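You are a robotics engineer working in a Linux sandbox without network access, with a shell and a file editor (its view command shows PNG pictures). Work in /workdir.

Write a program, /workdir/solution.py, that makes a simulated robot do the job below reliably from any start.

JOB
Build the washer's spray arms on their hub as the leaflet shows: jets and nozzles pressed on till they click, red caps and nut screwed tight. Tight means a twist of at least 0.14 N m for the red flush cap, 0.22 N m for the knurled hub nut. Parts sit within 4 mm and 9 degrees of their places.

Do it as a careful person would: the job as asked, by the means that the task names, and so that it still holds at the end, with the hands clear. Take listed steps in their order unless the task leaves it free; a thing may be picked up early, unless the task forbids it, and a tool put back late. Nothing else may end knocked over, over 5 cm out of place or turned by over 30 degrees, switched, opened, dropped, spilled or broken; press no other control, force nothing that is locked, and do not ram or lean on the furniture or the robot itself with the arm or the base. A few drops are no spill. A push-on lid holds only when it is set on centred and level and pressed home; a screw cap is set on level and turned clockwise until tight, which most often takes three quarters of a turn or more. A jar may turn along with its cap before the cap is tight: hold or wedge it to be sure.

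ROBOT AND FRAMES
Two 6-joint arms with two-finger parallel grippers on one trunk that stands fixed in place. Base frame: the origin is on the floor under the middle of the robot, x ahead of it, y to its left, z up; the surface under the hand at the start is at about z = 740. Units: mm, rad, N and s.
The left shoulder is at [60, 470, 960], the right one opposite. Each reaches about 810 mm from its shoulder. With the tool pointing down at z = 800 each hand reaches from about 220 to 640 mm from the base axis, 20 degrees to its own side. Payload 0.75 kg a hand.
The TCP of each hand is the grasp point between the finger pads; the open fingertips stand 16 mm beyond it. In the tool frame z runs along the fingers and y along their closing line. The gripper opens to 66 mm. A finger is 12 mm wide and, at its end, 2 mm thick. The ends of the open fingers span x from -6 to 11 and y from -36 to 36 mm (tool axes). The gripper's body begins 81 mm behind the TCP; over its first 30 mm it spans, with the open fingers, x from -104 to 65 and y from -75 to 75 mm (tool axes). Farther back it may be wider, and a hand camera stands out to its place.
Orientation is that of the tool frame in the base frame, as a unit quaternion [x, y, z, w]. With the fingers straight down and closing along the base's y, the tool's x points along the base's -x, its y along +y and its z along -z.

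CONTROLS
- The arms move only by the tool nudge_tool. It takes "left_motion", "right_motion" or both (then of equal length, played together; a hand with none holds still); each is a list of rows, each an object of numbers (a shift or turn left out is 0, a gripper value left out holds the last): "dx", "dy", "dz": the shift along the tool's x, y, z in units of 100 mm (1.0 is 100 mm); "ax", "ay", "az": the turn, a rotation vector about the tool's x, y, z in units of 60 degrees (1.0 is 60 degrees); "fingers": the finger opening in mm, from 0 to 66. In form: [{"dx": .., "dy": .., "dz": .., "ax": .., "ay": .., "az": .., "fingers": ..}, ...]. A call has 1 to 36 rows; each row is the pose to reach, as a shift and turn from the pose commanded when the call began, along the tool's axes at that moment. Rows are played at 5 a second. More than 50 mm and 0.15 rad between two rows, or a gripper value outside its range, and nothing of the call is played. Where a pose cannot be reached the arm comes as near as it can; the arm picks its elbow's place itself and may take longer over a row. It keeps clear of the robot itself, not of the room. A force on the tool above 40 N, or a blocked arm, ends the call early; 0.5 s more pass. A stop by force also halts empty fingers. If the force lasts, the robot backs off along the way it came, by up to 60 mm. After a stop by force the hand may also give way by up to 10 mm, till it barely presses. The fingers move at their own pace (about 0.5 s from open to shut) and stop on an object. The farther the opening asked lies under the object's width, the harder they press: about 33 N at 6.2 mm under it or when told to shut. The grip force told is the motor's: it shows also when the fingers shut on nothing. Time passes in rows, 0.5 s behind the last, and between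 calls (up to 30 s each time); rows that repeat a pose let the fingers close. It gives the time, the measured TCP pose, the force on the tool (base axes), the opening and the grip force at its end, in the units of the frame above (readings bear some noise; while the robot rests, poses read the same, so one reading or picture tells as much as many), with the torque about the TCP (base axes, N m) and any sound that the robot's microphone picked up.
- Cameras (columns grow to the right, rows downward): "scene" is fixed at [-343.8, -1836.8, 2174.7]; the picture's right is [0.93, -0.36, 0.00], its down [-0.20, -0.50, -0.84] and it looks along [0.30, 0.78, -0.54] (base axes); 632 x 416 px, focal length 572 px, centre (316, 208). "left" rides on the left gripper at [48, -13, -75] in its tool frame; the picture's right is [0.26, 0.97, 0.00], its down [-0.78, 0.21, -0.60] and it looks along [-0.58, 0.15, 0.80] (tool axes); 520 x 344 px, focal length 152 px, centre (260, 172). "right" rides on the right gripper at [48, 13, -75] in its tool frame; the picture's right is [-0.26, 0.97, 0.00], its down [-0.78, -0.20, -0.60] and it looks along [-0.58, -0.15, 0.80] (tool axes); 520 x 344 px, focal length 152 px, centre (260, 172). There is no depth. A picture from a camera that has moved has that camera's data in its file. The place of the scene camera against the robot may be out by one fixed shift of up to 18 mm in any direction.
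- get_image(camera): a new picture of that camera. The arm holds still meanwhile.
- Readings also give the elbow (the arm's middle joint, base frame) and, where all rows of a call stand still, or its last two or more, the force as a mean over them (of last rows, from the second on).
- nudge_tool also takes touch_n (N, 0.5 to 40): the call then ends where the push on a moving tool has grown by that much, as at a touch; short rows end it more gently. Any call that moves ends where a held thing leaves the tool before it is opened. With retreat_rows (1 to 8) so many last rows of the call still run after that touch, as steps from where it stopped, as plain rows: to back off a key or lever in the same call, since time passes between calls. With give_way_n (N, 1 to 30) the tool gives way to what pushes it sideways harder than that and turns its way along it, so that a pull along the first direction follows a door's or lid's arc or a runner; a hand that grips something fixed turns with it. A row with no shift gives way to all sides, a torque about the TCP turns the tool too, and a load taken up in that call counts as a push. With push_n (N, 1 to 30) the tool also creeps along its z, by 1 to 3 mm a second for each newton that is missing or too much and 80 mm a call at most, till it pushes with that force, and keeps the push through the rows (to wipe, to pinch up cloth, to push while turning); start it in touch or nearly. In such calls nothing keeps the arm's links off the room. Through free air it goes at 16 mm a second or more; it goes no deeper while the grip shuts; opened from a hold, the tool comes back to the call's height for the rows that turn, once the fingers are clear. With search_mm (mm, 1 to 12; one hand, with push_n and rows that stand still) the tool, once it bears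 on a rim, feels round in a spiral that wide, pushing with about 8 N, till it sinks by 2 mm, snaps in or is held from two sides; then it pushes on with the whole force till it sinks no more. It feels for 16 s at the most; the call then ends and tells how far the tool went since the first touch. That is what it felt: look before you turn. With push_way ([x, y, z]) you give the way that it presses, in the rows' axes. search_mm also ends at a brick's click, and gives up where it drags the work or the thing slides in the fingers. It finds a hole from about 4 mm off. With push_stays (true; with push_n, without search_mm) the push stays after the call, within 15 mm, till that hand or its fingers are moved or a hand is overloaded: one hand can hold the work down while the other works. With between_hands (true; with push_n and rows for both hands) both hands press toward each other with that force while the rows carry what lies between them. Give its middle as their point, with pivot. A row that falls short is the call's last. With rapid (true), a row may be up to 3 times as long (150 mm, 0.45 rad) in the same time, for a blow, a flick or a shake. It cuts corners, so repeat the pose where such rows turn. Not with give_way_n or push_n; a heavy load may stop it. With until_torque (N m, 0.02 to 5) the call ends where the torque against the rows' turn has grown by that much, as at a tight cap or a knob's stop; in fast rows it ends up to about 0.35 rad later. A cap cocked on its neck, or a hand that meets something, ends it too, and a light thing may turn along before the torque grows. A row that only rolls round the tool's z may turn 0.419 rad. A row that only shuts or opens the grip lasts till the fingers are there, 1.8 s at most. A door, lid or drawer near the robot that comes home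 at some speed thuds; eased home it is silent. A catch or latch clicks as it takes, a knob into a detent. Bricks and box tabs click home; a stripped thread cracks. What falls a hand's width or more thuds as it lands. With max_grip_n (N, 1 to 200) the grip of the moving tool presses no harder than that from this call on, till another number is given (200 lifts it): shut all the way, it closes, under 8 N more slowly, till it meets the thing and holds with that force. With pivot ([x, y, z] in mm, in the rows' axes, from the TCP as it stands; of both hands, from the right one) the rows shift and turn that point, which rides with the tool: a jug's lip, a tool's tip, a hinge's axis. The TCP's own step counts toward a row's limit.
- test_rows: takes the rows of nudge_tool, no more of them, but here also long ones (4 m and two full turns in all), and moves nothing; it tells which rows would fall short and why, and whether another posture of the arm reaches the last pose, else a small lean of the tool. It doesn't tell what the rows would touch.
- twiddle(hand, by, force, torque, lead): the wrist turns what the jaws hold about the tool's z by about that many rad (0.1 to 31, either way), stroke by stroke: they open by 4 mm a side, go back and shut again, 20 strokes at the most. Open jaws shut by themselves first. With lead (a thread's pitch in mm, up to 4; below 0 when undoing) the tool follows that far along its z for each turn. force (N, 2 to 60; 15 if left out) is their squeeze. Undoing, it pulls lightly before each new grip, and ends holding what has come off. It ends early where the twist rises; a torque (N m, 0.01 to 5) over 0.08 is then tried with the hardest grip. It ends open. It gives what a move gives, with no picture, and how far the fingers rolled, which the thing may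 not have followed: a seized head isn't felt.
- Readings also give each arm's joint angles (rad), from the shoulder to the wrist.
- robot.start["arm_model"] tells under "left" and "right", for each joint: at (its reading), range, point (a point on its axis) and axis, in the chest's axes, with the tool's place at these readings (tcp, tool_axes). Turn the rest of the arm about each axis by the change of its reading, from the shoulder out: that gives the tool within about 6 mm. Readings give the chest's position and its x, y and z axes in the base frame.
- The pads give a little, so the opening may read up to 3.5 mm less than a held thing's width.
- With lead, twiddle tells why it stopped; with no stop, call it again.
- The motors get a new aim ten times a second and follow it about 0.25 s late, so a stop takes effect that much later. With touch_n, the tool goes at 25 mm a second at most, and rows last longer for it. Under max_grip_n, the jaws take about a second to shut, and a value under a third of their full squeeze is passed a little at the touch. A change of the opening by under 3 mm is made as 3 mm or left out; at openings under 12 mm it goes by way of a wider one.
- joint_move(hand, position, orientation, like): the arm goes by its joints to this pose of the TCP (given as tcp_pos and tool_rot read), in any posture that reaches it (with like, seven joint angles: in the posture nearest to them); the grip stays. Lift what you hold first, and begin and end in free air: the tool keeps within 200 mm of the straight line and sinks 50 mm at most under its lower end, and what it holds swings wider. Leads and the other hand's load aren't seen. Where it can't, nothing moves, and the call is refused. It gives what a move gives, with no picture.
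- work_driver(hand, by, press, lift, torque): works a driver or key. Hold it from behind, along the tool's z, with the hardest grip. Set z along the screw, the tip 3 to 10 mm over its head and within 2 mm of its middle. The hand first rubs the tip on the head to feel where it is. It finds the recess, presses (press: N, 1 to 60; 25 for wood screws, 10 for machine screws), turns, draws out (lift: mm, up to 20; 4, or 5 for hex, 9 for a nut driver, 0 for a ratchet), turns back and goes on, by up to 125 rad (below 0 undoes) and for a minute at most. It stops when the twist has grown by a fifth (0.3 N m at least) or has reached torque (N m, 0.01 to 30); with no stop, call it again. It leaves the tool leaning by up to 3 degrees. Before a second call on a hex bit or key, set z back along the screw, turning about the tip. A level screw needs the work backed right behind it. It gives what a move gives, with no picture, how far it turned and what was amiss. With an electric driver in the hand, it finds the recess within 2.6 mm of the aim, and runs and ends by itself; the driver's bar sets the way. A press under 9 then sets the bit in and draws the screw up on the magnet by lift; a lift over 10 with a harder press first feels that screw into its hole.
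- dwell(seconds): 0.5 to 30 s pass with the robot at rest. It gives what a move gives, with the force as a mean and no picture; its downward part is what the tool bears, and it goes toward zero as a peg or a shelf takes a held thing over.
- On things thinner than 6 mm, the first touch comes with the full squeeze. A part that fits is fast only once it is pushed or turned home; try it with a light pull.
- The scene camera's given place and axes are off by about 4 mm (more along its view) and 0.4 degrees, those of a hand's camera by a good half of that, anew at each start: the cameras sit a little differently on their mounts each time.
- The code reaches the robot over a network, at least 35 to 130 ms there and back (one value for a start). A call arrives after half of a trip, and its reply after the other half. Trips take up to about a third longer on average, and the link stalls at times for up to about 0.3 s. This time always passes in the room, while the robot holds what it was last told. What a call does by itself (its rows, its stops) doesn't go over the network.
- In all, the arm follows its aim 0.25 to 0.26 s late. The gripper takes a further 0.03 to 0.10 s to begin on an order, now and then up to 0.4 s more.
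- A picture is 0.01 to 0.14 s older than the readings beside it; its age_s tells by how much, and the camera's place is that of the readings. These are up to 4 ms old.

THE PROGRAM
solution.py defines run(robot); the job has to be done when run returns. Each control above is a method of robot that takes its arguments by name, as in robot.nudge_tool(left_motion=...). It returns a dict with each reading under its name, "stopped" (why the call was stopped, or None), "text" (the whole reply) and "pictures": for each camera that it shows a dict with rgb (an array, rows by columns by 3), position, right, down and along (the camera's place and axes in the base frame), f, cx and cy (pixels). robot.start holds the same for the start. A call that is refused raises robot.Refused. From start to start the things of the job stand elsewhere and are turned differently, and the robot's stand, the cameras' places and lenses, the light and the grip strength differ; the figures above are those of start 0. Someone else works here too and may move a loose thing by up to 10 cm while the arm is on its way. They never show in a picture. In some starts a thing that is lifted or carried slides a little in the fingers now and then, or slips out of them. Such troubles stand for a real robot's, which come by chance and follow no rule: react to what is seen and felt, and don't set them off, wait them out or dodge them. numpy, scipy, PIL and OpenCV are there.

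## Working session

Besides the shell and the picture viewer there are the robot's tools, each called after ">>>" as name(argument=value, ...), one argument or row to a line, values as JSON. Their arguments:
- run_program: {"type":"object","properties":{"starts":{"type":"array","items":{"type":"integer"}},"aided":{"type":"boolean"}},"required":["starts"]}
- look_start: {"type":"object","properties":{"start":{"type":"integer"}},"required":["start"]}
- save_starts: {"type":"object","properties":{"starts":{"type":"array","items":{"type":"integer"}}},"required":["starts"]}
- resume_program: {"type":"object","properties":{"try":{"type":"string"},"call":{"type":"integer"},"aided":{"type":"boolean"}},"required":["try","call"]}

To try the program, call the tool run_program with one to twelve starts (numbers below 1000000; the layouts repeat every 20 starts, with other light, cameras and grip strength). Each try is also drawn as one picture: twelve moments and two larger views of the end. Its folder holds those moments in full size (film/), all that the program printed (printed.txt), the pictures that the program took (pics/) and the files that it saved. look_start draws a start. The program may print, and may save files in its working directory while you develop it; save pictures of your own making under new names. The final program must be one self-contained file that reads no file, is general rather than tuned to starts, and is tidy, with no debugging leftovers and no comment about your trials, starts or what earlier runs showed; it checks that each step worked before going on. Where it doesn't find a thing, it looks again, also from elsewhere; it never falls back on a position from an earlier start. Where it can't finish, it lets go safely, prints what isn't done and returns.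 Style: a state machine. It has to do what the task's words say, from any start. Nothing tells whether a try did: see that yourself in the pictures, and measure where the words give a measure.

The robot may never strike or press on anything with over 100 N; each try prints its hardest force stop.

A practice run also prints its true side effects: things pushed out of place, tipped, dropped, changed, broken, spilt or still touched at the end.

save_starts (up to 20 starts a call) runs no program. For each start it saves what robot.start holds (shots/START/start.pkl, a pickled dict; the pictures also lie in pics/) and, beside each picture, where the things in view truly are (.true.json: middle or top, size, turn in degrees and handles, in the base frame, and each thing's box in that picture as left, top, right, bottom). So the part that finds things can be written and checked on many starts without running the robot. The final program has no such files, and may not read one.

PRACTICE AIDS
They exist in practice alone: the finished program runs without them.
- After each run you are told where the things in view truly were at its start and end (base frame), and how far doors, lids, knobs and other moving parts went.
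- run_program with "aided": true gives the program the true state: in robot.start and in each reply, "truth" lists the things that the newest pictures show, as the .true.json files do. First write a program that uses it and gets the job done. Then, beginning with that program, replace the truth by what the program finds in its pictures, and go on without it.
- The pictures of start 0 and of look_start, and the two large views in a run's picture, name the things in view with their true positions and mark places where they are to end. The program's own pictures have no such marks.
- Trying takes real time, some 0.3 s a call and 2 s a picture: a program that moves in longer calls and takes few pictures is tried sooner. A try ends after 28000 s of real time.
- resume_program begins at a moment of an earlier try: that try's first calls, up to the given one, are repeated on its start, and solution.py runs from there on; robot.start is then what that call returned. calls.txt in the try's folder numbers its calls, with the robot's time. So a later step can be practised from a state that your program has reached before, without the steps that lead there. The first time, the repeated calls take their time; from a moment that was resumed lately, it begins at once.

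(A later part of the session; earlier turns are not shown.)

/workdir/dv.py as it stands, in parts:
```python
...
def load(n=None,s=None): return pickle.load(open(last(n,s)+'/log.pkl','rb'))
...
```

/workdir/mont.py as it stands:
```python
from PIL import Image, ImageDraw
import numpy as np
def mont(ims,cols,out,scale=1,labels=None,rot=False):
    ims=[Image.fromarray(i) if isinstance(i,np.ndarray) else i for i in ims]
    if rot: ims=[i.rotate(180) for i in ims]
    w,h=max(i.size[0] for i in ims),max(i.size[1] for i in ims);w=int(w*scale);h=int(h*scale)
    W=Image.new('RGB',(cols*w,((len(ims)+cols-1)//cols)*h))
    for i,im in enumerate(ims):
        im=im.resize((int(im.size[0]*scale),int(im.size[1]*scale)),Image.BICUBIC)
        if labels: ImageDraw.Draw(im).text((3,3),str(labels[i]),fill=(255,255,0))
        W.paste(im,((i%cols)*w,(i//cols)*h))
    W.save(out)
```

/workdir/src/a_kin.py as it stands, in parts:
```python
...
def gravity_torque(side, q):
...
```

```bash
cd /workdir && cat > sv2.py <<'EOF'
from dv import *
import matplotlib
EOF
cat > sv2.py <<'EOF'
from dv import *
SAG = np.array([0, 2.3, 1.8, 25, 20, 0]) * 1e-3
D={1:[],-1:[]}
for n in (9,11,12,13,15,16,18,19,20):
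    LOG,_=load(n); bad={1,-1}; prev={}
    for l in LOG:
        sd=l['side']
        if l['tag']=='sync': bad.discard(sd)
        if l['stopped'] or l['tag']=='push': bad.add(sd)
        if sd in prev and sd not in bad and l['tag'] in('','settle','fingers') and prev[sd]['tag'] not in('press','turn') and abs(l['F'][2])<5:
            p=prev[sd]; D[sd].append((l['cmd']-p['cmd'],l['q']-p['q'],l['cmd']-l['q']+SAG*gravity_torque(sd,l['q']),p['cmd']-p['q']+SAG*gravity_torque(sd,p['q']),l['tag'],l['t']-p['t'],gravity_torque(sd,l['q'])))
        prev[sd]=l
for sd in(1,-1):
  dc,dq,lead,lead0,tag,dt,g=map(np.array,zip(*D[sd])); dc,dq,lead,lead0=dc*1e3,dq*1e3,lead*1e3,lead0*1e3
  print('side',sd,len(dc))
  for j in range(6):
    out=[]
    for lo,hi in((-300,-15),(-15,-2),(-2,2),(2,15),(15,300)):
        m=(dq[:,j]>lo)&(dq[:,j]<=hi)&(tag!='fingers')
        out.append('%3d:%5.1f±%3.1f'%(m.sum(),lead[m,j].mean(),lead[m,j].std()) if m.sum()>2 else ' '*13)
    m=tag=='fingers'; print(j,*out,'| still: dq rms %.1f'%dq[m,j].std())
dc,dq,lead,lead0,tag,dt,g=map(np.array,zip(*D[1]))
for i in np.where(tag=='settle')[0][:14]: print((lead0[i]*1e3).round(0),(dc[i]*1e3).round(0),(dq[i]*1e3).round(0),(lead[i]*1e3).round(0))
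EOF
python sv2.py
```

```text
side 1 279
0   6: -3.3±2.7  26: -3.2±4.2 156:  0.2±4.6  23:  4.2±1.2   5:  3.6±0.9 | still: dq rms 1.9
1  35: -4.6±11.4  16:-12.1±1.7  71:  2.0±11.0  57: 11.2±3.4  45:  9.9±2.0 | still: dq rms 1.0
2  20: -7.1±8.9  51: -8.9±4.4  60: -1.9±8.8  70:  4.3±3.2  13:  4.7±3.5 | still: dq rms 1.7
3  40: -3.3±23.1  53:  3.1±17.2  28: -9.1±35.1  53:  0.7±15.0  41: -4.3±25.0 | still: dq rms 16.7
4  57:  2.8±6.3  65:  3.2±5.2  23:  4.1±7.0  38:  5.2±7.2  30:  7.6±5.8 | still: dq rms 3.8
5  49:  1.4±23.4  40:  2.8±23.0  34:  4.6±27.3  43: -1.7±19.7  38:  6.7±22.1 | still: dq rms 15.3
side -1 169
0  42: -4.5±1.0                57: -0.3±5.1                 3:  5.7±1.3 | still: dq rms 1.0
1   3:-14.3±1.2  20: 14.6±11.7  37:  6.4±12.5  33: 12.7±3.0  11: 10.9±2.6 | still: dq rms 6.7
2  28:-10.9±7.3  34:-14.3±8.8  11: -4.1±12.5  26: -4.1±11.9   5:  0.8±3.0 | still: dq rms 9.7
3   9:  5.7±16.5  21: -2.1±7.9  10:  1.3±4.5  14:  0.7±5.3   8: -2.5±15.1 | still: dq rms 5.5
4  15:  2.1±4.9  18:  3.8±7.8  11:  8.4±9.5  34:  8.5±7.0  26:  8.2±5.3 | still: dq rms 8.3
5   9: -2.9±21.2  13: -0.9±4.3  20: -3.2±5.5  12:  1.5±7.8   8:  4.6±8.3 | still: dq rms 4.0
[  4.  15. -10.   1.  -2.   5.] [-0.  3. -1.  8.  7.  1.] [-0.  2.  0. -3. -3.  7.] [  4.  16. -12.  12.   8.  -1.]
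[  4.  16. -12.  12.   8.  -1.] [-0.  2. -2.  4.  3. -9.] [  0.   4.  -4.  20.   6. -18.] [  3.  13. -10.  -4.   5.   7.]
[  3.  13. -10.  -4.   5.   7.] [ -0. -21.   1. -14.  -7.  14.] [  0.   0.  -6. -21.  -3.  22.] [ 3. -8. -4.  3.  2. -1.]
[ 3. -8. -4.  3.  2. -1.] [ -0.  -1.  20.  10.   7. -12.] [ -0.   0.  12.  13.   1. -16.] [ 2. -9.  4.  0.  8.  3.]
[-2. 10.  4.  1.  1. -4.] [ 10.   1. -20.  -7.   8.  -5.] [ 1.  2. -8. -1. 10. -9.] [ 7.  9. -8. -5. -1. -0.]
[ -6.  12. -10.  -0.   2.  -2.] [-2. -0. -0.  2. -9. -1.] [-5.  4. -8.  0.  2.  0.] [-3.  7. -3.  1. -8. -3.]
[-3.  7. -3.  1. -8. -3.] [  9. -23.  20.   1.  -4.  -1.] [  2.  -2.   8.   1. -12.   2.] [  5. -13.   9.   1.  -1.  -6.]
[  5. -12.   6.   6.   5.  -9.] [  0.   0. -18.   3.   1.  -3.] [  0.   0.  -3.  12.   6. -15.] [  4. -12.  -9.  -3.   1.   3.]
[ 5. 10.  7.  8.  2. -8.] [ 0.  3.  1.  6.  9. -6.] [ -0.   2.   5.  23.   5. -20.] [  5.  10.   3. -10.   6.   6.]
[  5.  10.   3. -10.   6.   6.] [  0.   1. -19. -14.   0.  12.] [  0.   2.  -3. -23.  -2.  15.] [  5.  10. -12.  -0.   8.   3.]
[  5.  10. -12.  -0.   8.   3.] [ 0.  0. -0. 12.  1. -9.] [  1.   1.  -1.  15.   0. -12.] [  5.   9. -12.  -3.   9.   6.]
[ -2.   8.   9. -12.  -5.  18.] [ 0.  0.  3.  0. -6.  1.] [ -1.   0.   6. -12.  -9.  16.] [-1.  8.  7.  0. -2.  3.]
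[ -5.   7.  11. -26.  -4.  24.] [ -1.  -0.   1. -11.   8.   8.] [ -4.  -0.   3. -21.   0.   7.] [ -3.   7.   9. -16.   3.  25.]
[ 4.  8.  6.  6. -4. -6.] [-1.  2.  0.  2.  0. -3.] [-0.  1.  4.  2. -4. -4.] [ 3.  9.  3.  6.  1. -5.]
```

```bash
cd /workdir && ls -la . src runs && cat src/a_kin.py
```

```text
.:
total 136
drwxr-xr-x  8 agent agent  4096 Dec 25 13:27 .
drwxr-xr-x 22 root  root   4096 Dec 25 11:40 ..
-rw-r--r--  1 agent agent  5552 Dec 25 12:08 ba.py
-rw-r--r--  1 agent agent  3410 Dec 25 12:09 ba2.py
-rw-r--r--  1 agent agent  2577 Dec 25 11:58 cal1.py
-rw-r--r--  1 agent agent  2246 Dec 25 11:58 cal2.py
-rw-r--r--  1 agent agent  1472 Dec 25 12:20 dv.py
-rw-r--r--  1 agent agent  1321 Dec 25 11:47 e1.py
-rw-r--r--  1 agent agent   560 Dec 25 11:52 e2.py
-rw-r--r--  1 agent agent  1378 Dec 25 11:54 e3.py
-rw-r--r--  1 agent agent  1343 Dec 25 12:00 e4.py
-rw-r--r--  1 agent agent  3167 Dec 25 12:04 fing.py
-rw-r--r--  1 agent agent   953 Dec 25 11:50 geo.py
-rw-r--r--  1 agent agent  1325 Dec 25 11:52 kin.py
-rw-r--r--  1 agent agent  1152 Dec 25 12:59 kp.py
-rw-r--r--  1 agent agent   517 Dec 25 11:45 lay.py
-rw-r--r--  1 agent agent  1729 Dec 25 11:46 lib0.py
-rw-r--r--  1 agent agent  2374 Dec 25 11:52 lib1.py
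-rw-r--r--  1 agent agent   639 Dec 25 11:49 mont.py
-rw-r--r--  1 agent agent  1434 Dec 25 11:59 orth.py
drwxr-xr-x  2 agent agent  4096 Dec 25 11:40 pics
drwxr-xr-x 23 agent agent  4096 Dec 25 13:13 runs
-rw-r--r--  1 agent agent  1203 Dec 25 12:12 servo.py
drwxr-xr-x 22 agent agent  4096 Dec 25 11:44 shots
-rw-r--r--  1 agent agent 12812 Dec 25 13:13 solution.py
drwxr-xr-x  2 agent agent  4096 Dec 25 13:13 src
drwxr-xr-x  3 agent agent  4096 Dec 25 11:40 start0
-rw-r--r--  1 agent agent  1340 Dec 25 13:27 sv2.py
drwxr-xr-x  2 agent agent  4096 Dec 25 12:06 v
-rw-r--r--  1 agent agent  1914 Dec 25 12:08 vis0.py

runs:
total 92
drwxr-xr-x 23 agent agent 4096 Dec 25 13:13 .
drwxr-xr-x  8 agent agent 4096 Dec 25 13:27 ..
drwxr-xr-x  3 agent agent 4096 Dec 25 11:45 002_start1
drwxr-xr-x  4 agent agent 4096 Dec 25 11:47 003_start0
drwxr-xr-x  4 agent agent 4096 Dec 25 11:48 004_start0
drwxr-xr-x  4 agent agent 4096 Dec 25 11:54 005_start0
drwxr-xr-x  4 agent agent 4096 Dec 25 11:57 006_start0
drwxr-xr-x  4 agent agent 4096 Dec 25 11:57 006_start15
drwxr-xr-x  4 agent agent 4096 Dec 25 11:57 006_start9
drwxr-xr-x  4 agent agent 4096 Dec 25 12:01 007_start0
drwxr-xr-x  4 agent agent 4096 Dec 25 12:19 008_start0
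drwxr-xr-x  4 agent agent 4096 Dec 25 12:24 009_start0
drwxr-xr-x  4 agent agent 4096 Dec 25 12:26 010_start0
drwxr-xr-x  4 agent agent 4096 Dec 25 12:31 011_start0
drwxr-xr-x  4 agent agent 4096 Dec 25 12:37 012_start0
drwxr-xr-x  4 agent agent 4096 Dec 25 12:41 013_start0
drwxr-xr-x  4 agent agent 4096 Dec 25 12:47 014_start0
drwxr-xr-x  4 agent agent 4096 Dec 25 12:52 015_start0
drwxr-xr-x  4 agent agent 4096 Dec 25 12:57 016_start0
drwxr-xr-x  4 agent agent 4096 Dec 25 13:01 017_start0
drwxr-xr-x  4 agent agent 4096 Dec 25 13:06 018_start0
drwxr-xr-x  4 agent agent 4096 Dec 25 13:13 019_start0
drwxr-xr-x  4 agent agent 4096 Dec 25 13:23 020_start0

src:
total 68
drwxr-xr-x 2 agent agent 4096 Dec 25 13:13 .
drwxr-xr-x 8 agent agent 4096 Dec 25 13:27 ..
-rw-r--r-- 1 agent agent 3837 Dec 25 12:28 a_kin.py
-rw-r--r-- 1 agent agent 1306 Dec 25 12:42 e10.py
-rw-r--r-- 1 agent agent 1290 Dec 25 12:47 e11.py
-rw-r--r-- 1 agent agent 2159 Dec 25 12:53 e12.py
-rw-r--r-- 1 agent agent  692 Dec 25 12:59 e13.py
-rw-r--r-- 1 agent agent 1646 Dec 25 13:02 e14.py
-rw-r--r-- 1 agent agent 1403 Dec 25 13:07 e15.py
-rw-r--r-- 1 agent agent 1172 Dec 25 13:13 e16.py
-rw-r--r-- 1 agent agent 1802 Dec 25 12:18 e5.py
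-rw-r--r-- 1 agent agent 2126 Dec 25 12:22 e6.py
-rw-r--r-- 1 agent agent 1100 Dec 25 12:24 e7.py
-rw-r--r-- 1 agent agent 1234 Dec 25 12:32 e8.py
-rw-r--r-- 1 agent agent 1340 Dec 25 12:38 e9.py
-rw-r--r-- 1 agent agent 7803 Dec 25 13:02 x_hand.py
import math

import cv2
import numpy as np
from scipy.spatial.transform import Rotation

TABLE = 740.0
UP = np.array([0.0, 0.0, 1.0])
rad = math.radians


# ---------------------------------------------------------------- arm model

UPPER_ARM = np.array([59.55, 0.0, 300.0])
FOREARM = 300.0
WRIST_TO_TCP = 199.8


def rot_x(a):
    c, s = math.cos(a), math.sin(a)
    return np.array([[1, 0, 0], [0, c, -s], [0, s, c]])


def rot_y(a):
    c, s = math.cos(a), math.sin(a)
    return np.array([[c, 0, s], [0, 1, 0], [-s, 0, c]])


def rot_z(a):
    c, s = math.cos(a), math.sin(a)
    return np.array([[c, -s, 0], [s, c, 0], [0, 0, 1]])


def from_rotvec(v):
    return cv2.Rodrigues(np.asarray(v, float))[0]


def to_rotvec(R):
    return Rotation.from_matrix(R).as_rotvec()


def wrap(angle, period=2 * math.pi):
    return (angle + period / 2) % period - period / 2


def norm(v):
    return float(np.linalg.norm(v))


def tool_axes(yaw, tilt):
    """Fingers down, then swung up by tilt toward the heading yaw; the jaws close level."""
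    return rot_z(yaw) @ rot_y(math.pi - tilt)


def yaw_tilt(R):
    yaw = math.atan2(-R[0, 1], R[1, 1])
    return yaw, math.atan2(R[0, 2] * math.cos(yaw) + R[1, 2] * math.sin(yaw), -R[2, 2])


def shoulder(side):
    return np.array([60.0, 470.0 * side, 960.0])


def chain(side, q):
    """The TCP's pose, and each joint's axis with a point on it."""
    R0 = rot_z(-side * q[0])
    R1 = R0 @ rot_y(q[1])
    R2 = R1 @ rot_y(q[2])
    R3 = R2 @ rot_z(-side * q[3])
    R = R3 @ rot_y(q[4]) @ rot_z(-side * q[5])
    base = shoulder(side)
    elbow = base + R1 @ UPPER_ARM
    wrist = elbow + R2[:, 2] * FOREARM
    axes = np.array([-side * UP, R0[:, 1], R0[:, 1], -side * R2[:, 2], R3[:, 1], -side * R[:, 2]])
    return wrist + R[:, 2] * WRIST_TO_TCP, R, axes, np.array([base, base, elbow, wrist, wrist, wrist])


def forward(side, q):
    return chain(side, q)[:2]


def inverse(side, p, R, roll=0.0):
    """Joint angles for a pose, elbow up and forearm rolled nearest to roll; None out of reach."""
    w = p - R[:, 2] * WRIST_TO_TCP - shoulder(side)
    upper, bend = norm(UPPER_ARM), math.atan2(UPPER_ARM[0], UPPER_ARM[2])
    c = (w @ w - upper ** 2 - FOREARM ** 2) / (2 * upper * FOREARM)
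    if abs(c) > 1:
        return None
    e, heading = math.acos(c), math.atan2(w[1], w[0])
    q1 = (math.atan2(math.hypot(w[0], w[1]), w[2]) - bend
          - math.atan2(FOREARM * math.sin(e), upper + FOREARM * math.cos(e)))
    M = (rot_z(heading) @ rot_y(q1 + e + bend)).T @ R
    q3 = roll + wrap(-side * math.atan2(M[1, 2], M[0, 2]) - roll, math.pi)
    M = rot_z(side * q3) @ M
    return np.array([-side * heading, q1, e + bend, q3, math.atan2(M[0, 2], M[2, 2]),
                     -side * math.atan2(M[1, 0], M[1, 1])])


def jacobian(side, q, point=None):
    """Rows 0-2: mm that a point of the tool moves per rad; rows 3-5: the tool's turn."""
    p, _, axes, points = chain(side, q)
    return np.vstack([np.cross(axes, (p if point is None else point) - points).T, axes.T])


def gravity_torque(side, q):
    _, R, axes, points = chain(side, q)
    torque = np.zeros(6)
    for last, kg, centre in ((1, 0.8, (points[1] + points[2]) / 2), (2, 0.8, (points[2] + points[3]) / 2),
                             (5, 1.0, points[3] + 80 * R[:, 2])):
        arm = (centre - points[:last + 1]) / 1000
        torque[:last + 1] += 9.81 * kg * (axes[:last + 1, 1] * arm[:, 0] - axes[:last + 1, 0] * arm[:, 1])
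    return torque


def fit_angles(side, q, p, R, lever):
    """Sharpens the coarse joint readings by a finer reading of the tool's pose."""
    p0, R0 = forward(side, q)
    J = jacobian(side, q) * np.array([1, 1, 1, lever, lever, lever])[:, None]
    miss = np.r_[p - p0, to_rotvec(R @ R0.T) * lever]
    return q + np.linalg.solve(J.T @ J + 60.0 ** 2 * np.eye(6), J.T @ miss)
```

```bash
cd /workdir && cat src/x_hand.py && cat src/e14.py && cat src/e16.py
```

```text
import pickle, time
np.set_printoptions(precision=2, suppress=True, linewidth=170)
SAG = np.array([0, 2.3, 1.8, 25, 20, 0]) * 1e-3
BAND = np.array([4, 10, 8, 3, 3, 3]) * 1e-3
KP = np.array([48, 260, 227, 78, 80, 12])
CAL0 = {1: dict(off=np.radians([-0.31,0.16,-0.1,0.87,-0.95,1.96]), comp=np.array([0,-0.58,-0.53,-2,0.47,0])*1e-3, shift=np.array([-4.78,0.84,-1.57])),
        -1: dict(off=np.radians([-0.45,0.23,-0.09,1.45,-2.0,-1.54]), comp=np.array([0,-0.1,-0.29,-3.97,1,0])*1e-3, shift=np.array([-7.17,-0.45,1.3]))}
LOG = []; PICS = {}
def save():
    pickle.dump((LOG, PICS), open('log.pkl', 'wb'))
class Hand:
    def __init__(s, robot, name):
        s.r = robot; s.name = name; s.side = 1 if name == 'left' else -1; s.cal = CAL0[s.side]
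        s.way = np.zeros(6); s.bias = np.zeros(6); s.read(robot.start); s.guess(); s.goal = s.pose()
    def guess(s):
        s.cmd = s.q - SAG * gravity_torque(s.side, s.q); s.bias[:] = 0
    def read(s, rep):
        s.rep = rep; n = s.name
        q = np.array(rep[n + '_joint angles'], float)[[0, 1, 3, 4, 5, 6]]
        s.q = fit_angles(s.side, q, np.array(rep[n + '_tcp_pos']), Rotation.from_quat(rep[n + '_tool_rot']).as_matrix(), 100)
        s.F = np.array(rep[n + '_force']); s.T = np.array(rep[n + '_wrist_torque']); s.open = rep[n + '_opening']; s.grip = rep[n + '_finger_force']
    def pose(s, q=None):
        q = s.q if q is None else q
        p, R = forward(s.side, q + s.cal['off'] + s.cal['comp'] * gravity_torque(s.side, q))
        return p + s.cal['shift'], R
    def angles(s, p, R, roll=0):
        q = inverse(s.side, p - s.cal['shift'], R, roll)
        assert q is not None and q[2] > 0.36, ('reach', p, q)
        return q - s.cal['off'] - s.cal['comp'] * gravity_torque(s.side, q)
    def rec(s, tag):
        LOG.append(dict(tag=tag, side=s.side, cmd=s.cmd.copy(), q=s.q, F=s.F, T=s.T, t=s.rep['time_s'], open=s.open, grip=s.grip, text=s.rep['text'], stopped=s.rep['stopped'], pose=s.pose(), goal=s.goal, truth=s.rep.get('truth')))
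    def send(s, cmds, f=None, tag='', **kw):
        p0, R0 = forward(s.side, s.cmd); rows = []
        for q in cmds:
            p, R = forward(s.side, q)
            row = dict(zip(('dx', 'dy', 'dz', 'ax', 'ay', 'az'), map(float, np.r_[R0.T @ (p - p0) / 100, to_rotvec(R0.T @ R) / (math.pi / 3)])))
            if f is not None: row['fingers'] = float(f)
            rows.append(row)
        rep = s.r.nudge_tool(**{s.name + '_motion': rows}, **kw); s.read(rep); s.cmd = cmds[-1]; s.rec(tag)
        if rep['stopped']:
            print('STOP', tag, rep['stopped'][:230]); s.cmd = s.q.copy(); s.goal = s.pose()
        snd = {k: v for k, v in rep.items() if not k.startswith(('left', 'right', 'chest', 'time_s', 'stopped', 'text', 'truth', 'pictures', 'stops'))}
        if snd: print('  SOUND', tag, snd)
        return rep
    def track(s, poses, roll, skip=0.0):
        qs = []
        for p, R in poses:
            q = s.angles(p, R, roll)
            if abs(q[4]) >= skip: qs.append(q); roll = q[3]
        return qs
    def follow(s, poses, **kw):
        s.goal = poses[-1]
        return s.drive(s.track(poses, s.q[3]), **kw)
    def drive(s, qs, f=None, hold=0, learn=True, force=None, way=None, tag='', **kw):
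        cmds = []; last = s.q; prev = s.cmd
        for i, q in enumerate(qs):
            d = q - last; go = abs(d) > 0.0012
            s.way = np.where(go, np.sign(d), s.way) if way is None else np.array(way); last = np.where(go, q, last)
            c = q - SAG * gravity_torque(s.side, q) + s.way * BAND + s.bias
            if force is not None: c = c + jacobian(s.side, q, forward(s.side, q)[0] + forward(s.side, q)[1] @ PAD)[:3].T @ force[i] / 1000 / KP
            (p0, R0), (p1, R1) = forward(s.side, prev), forward(s.side, c)
            n = 1 + int(max(norm(p1 - p0) / 40, norm(to_rotvec(R0.T @ R1)) / 0.13, abs(c - prev).max() / 0.2))
            cmds += [prev + (c - prev) * (k + 1) / n for k in range(n)]; prev = c
        cmds += [cmds[-1]] * hold
        for i in range(0, len(cmds), 36):
            rep = s.send(cmds[i:i + 36], f, tag, **kw)
            if rep['stopped']: break
        if learn and not rep['stopped']: s.bias += 0.6 * np.clip(q - s.q, -0.02, 0.02)
        return rep
    def line(s, p=None, R=None, step=30, **kw):
        p0, R0 = s.goal; p = p0 if p is None else np.array(p, float); R = R0 if R is None else R
        v = to_rotvec(R0.T @ R); n = max(1, math.ceil(max(norm(p - p0) / step, norm(v) / 0.1)))
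        return s.follow([(p0 + (p - p0) * i / n, R0 @ from_rotvec(v * i / n)) for i in range(1, n + 1)], **kw)
    def polar(s, p, R):
        w = p - R[:, 2] * WRIST_TO_TCP - shoulder(s.side); yaw, tilt = yaw_tilt(R); a = math.atan2(w[1], w[0])
        return np.array([a, math.hypot(w[0], w[1]), w[2], wrap(yaw - a), tilt])
    def unpolar(s, c):
        R = tool_axes(c[0] + c[3], c[4]); r = min(c[1], math.sqrt(590 ** 2 - c[2] ** 2))
        return shoulder(s.side) + [r * math.cos(c[0]), r * math.sin(c[0]), c[2]] + R[:, 2] * WRIST_TO_TCP, R
    def rise(s, p, R, z, roll):
        n = max(0, math.ceil((z - p[2]) / 25))
        q = s.angles(p, R, roll)
        return [q] + s.track([s.unpolar(s.polar(p + UP * (z - p[2]) * (i + 1) / n, R)) for i in range(n)], q[3], 0.15)
    def travel(s, p, R, z=925, **kw):
        p = np.array(p, float)
        a, b = s.rise(*s.goal, z, s.q[3]), s.rise(p, R, z, 0)[::-1]
        n = math.ceil(max(abs(b[0] - a[-1]) * [25, 25, 18, 9, 12, 9]) + 1e-6); mid = []
        for i in range(1, n):
            q = a[-1] + (b[0] - a[-1]) * i / n; t = s.pose(q)[0]
            q[1] -= max(0, z - t[2]) / norm((t - shoulder(s.side))[:2]); mid.append(q)
        s.goal = p, R
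        return s.drive(a[1:] + mid + b, **kw)
    def miss(s):
        p, R = s.pose(); return p - s.goal[0], np.degrees(to_rotvec(R @ s.goal[1].T))
    def settle(s, tol=1.0, n=4):
        for i in range(n):
            if norm(s.miss()[0]) < tol: break
            s.follow([s.goal], hold=1, tag='settle')
        return i
    def fingers(s, f, hold=3, **kw):
        return s.send([s.cmd] * hold, f, 'fingers', **kw)
    def sync(s):
        p, R = forward(s.side, s.cmd)
        s.read(s.r.joint_move(hand=s.name, position=list(map(float, p)), orientation=list(map(float, Rotation.from_matrix(R).as_quat())))); s.rec('sync')
    def dwell(s, t):
        s.read(s.r.dwell(seconds=t)); s.rec('dwell')
    def pic(s, key, cam=None):
        rep = s.r.get_image(camera=cam or s.name); p = rep['pictures'][cam or s.name]
        p.update(q=s.q.copy(), side=s.side, open=s.open, pose=s.pose(), truth=rep.get('truth')); PICS[key] = p
        return p
    def azimuth(s, p):
        return math.atan2(p[1] - 470 * s.side, p[0] - 60)
PAD = np.array([3.5, 0, 11.])
def grasp_pose(xy, zb, yaw, tilt, h):
    R = tool_axes(yaw, tilt); g = R @ PAD
    return np.array([xy[0] - g[0], xy[1] - g[1], zb + h + 16 * math.cos(tilt) + 8.6 * math.sin(tilt)]), R
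def truth(p, name, near):
    T = [t for t in p['truth'] if name in t['name']]
    if not T: return None
    t = min(T, key=lambda t: norm(np.array(t['centre'][:2]) - near[:2])); return t['centre'], t['yaw'], t['tilt']
def pick(H, xy, yaw, tilt, h, width, top=20):
    p, R = grasp_pose(xy, TABLE, yaw, tilt, h)
    H.travel(p + UP * (top + 12), R, f=min(66, width + 16), hold=1); H.settle(1.5, 2); H.line(p + 4 * UP, step=8, hold=1); H.line(p, step=4, hold=1); H.settle(1.0)
    H.fingers(0, 5); a, B = H.pose(); print('picked', *H.miss(), H.open, H.grip)
    H.b = B.T @ (np.r_[xy, TABLE] - a); H.b[1] = 0; H.tilt = tilt
    H.line(p + UP * 30, step=10)
def hold_pose(H, base, yaw):
    R = tool_axes(yaw, H.tilt); return np.array(base, float) - R @ H.b, R
def base_of(H):
    a, B = H.pose(); return a + B @ H.b
def run(robot):
    try: main(robot)
    finally: save()
HUB=np.array([470.,100.])
def main(robot):
    L=Hand(robot,'left'); L.sync()
    for k,(xy,dx,tilt) in enumerate((((372,148),132,35),((323,143),-91,40),((321,-24),50,45))):
        xy=np.array(xy,float)
        pick(L,xy,L.azimuth(xy),rad(tilt),3.5,16,20); peg=HUB+[dx,0]; yaw=L.azimuth(peg)+(0 if dx!=50 else -0.5)
        L.travel(*hold_pose(L,[*peg,870],yaw),z=920,hold=1); L.settle(); p=L.pic('noz_over%d'%k)
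        t=truth(p,'rinse',HUB); a=rad(wrap(t[1],180)); u=np.array([np.cos(a),np.sin(a),0])*np.sign(dx); peg=HUB+abs(dx)*u[:2]; print(t,peg,truth(p,'nozzle',peg),base_of(L))
        L.line(*hold_pose(L,[*peg,862],yaw),step=3,hold=1); L.settle(0.8)
        for z in (856,850,846):
            L.line(*hold_pose(L,[*peg,z],yaw),step=2,hold=1,learn=z>855); print(z,base_of(L),L.F)
        L.pic('noz_down%d'%k)
        piv=np.r_[HUB,837]; p0,R0=hold_pose(L,[*peg,846],yaw)
        def tipped(z):
            Q=from_rotvec(np.cross(UP,u)*np.clip((846-z)/(abs(dx)-10),0,0.11)); p=piv+Q@(p0-piv); Rr=Q@R0
            return p+UP*(z-(p+Rr@L.b)[2]),Rr,-Q@UP
        for F in (3,3,3,3,7,11,15,19,23,27,31):
            z=base_of(L)[2]; p,Rr,d=tipped(z-(2 if F==3 else 0.5))
            rep=L.follow([(p,Rr)],force=[d*F],hold=2,learn=False,way=[0,1,0,0,0,0],tag='press'); print(F,base_of(L),L.F,L.open)
            if 'heard' in rep or rep['stopped'] or base_of(L)[2]<826: break
        p=L.pic('noz_press%d'%k); print(truth(p,'nozzle',peg),truth(p,'rinse',HUB))
        L.follow([L.pose()],hold=1,learn=False,way=[0]*6); L.fingers(32); L.line(L.goal[0]+UP*45,step=20); p=L.pic('noz_on%d'%k); print(truth(p,'nozzle',peg),truth(p,'rinse',HUB))
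HUB=np.array([470.,100.])
def main(robot):
    L=Hand(robot,'right'); L.sync(); c=HUB; L.tilt=rad(45); mid=L.azimuth(c); half=rad(30); z=858.5
    p,R=grasp_pose(c,z,mid-half,L.tilt,3.5); L.b=R.T@(np.r_[c,z]-p); L.line(p,R,step=10); last=-33; n=0
    for k in range(26):
        L.follow([L.pose()],learn=False,way=[0]*6,f=50)
        L.follow([hold_pose(L,[*c,z],y) for y in np.linspace(mid-half,mid+half,7)[1:]],hold=1); L.settle(1.2,2); L.fingers(0,2)
        out=[]; z=base_of(L)[2]
        for part in np.split(np.linspace(mid+half,mid-half,13)[1:],1 if k<17 else 4):
            rep=L.follow([hold_pose(L,[*c,z-1],y) for y in part],force=[np.array([0,0,-4])]*12,hold=2,learn=False,tag='turn')
            out.append('%.2f/%.2f/%.0f'%(L.T[2],L.T@L.pose()[1][:,2],1e3*(L.cmd[5]-L.q[5])))
            if rep['stopped']: return
        b=base_of(L); t=truth(L.pic('n%d'%k),'nut',c); d=wrap(last-t[1],360); last=t[1]; z=t[0][2]-8.5
        if k>14: print(k,*out,b,L.F[2],L.open,t,d)
        n+=d<20
        if norm(b[:2]-c)>15 or n>2: break
    L.follow([L.pose()],learn=False,way=[0]*6); L.fingers(52); L.line(L.goal[0]+UP*30,step=20); print(truth(L.pic('on'),'nut',c))
```

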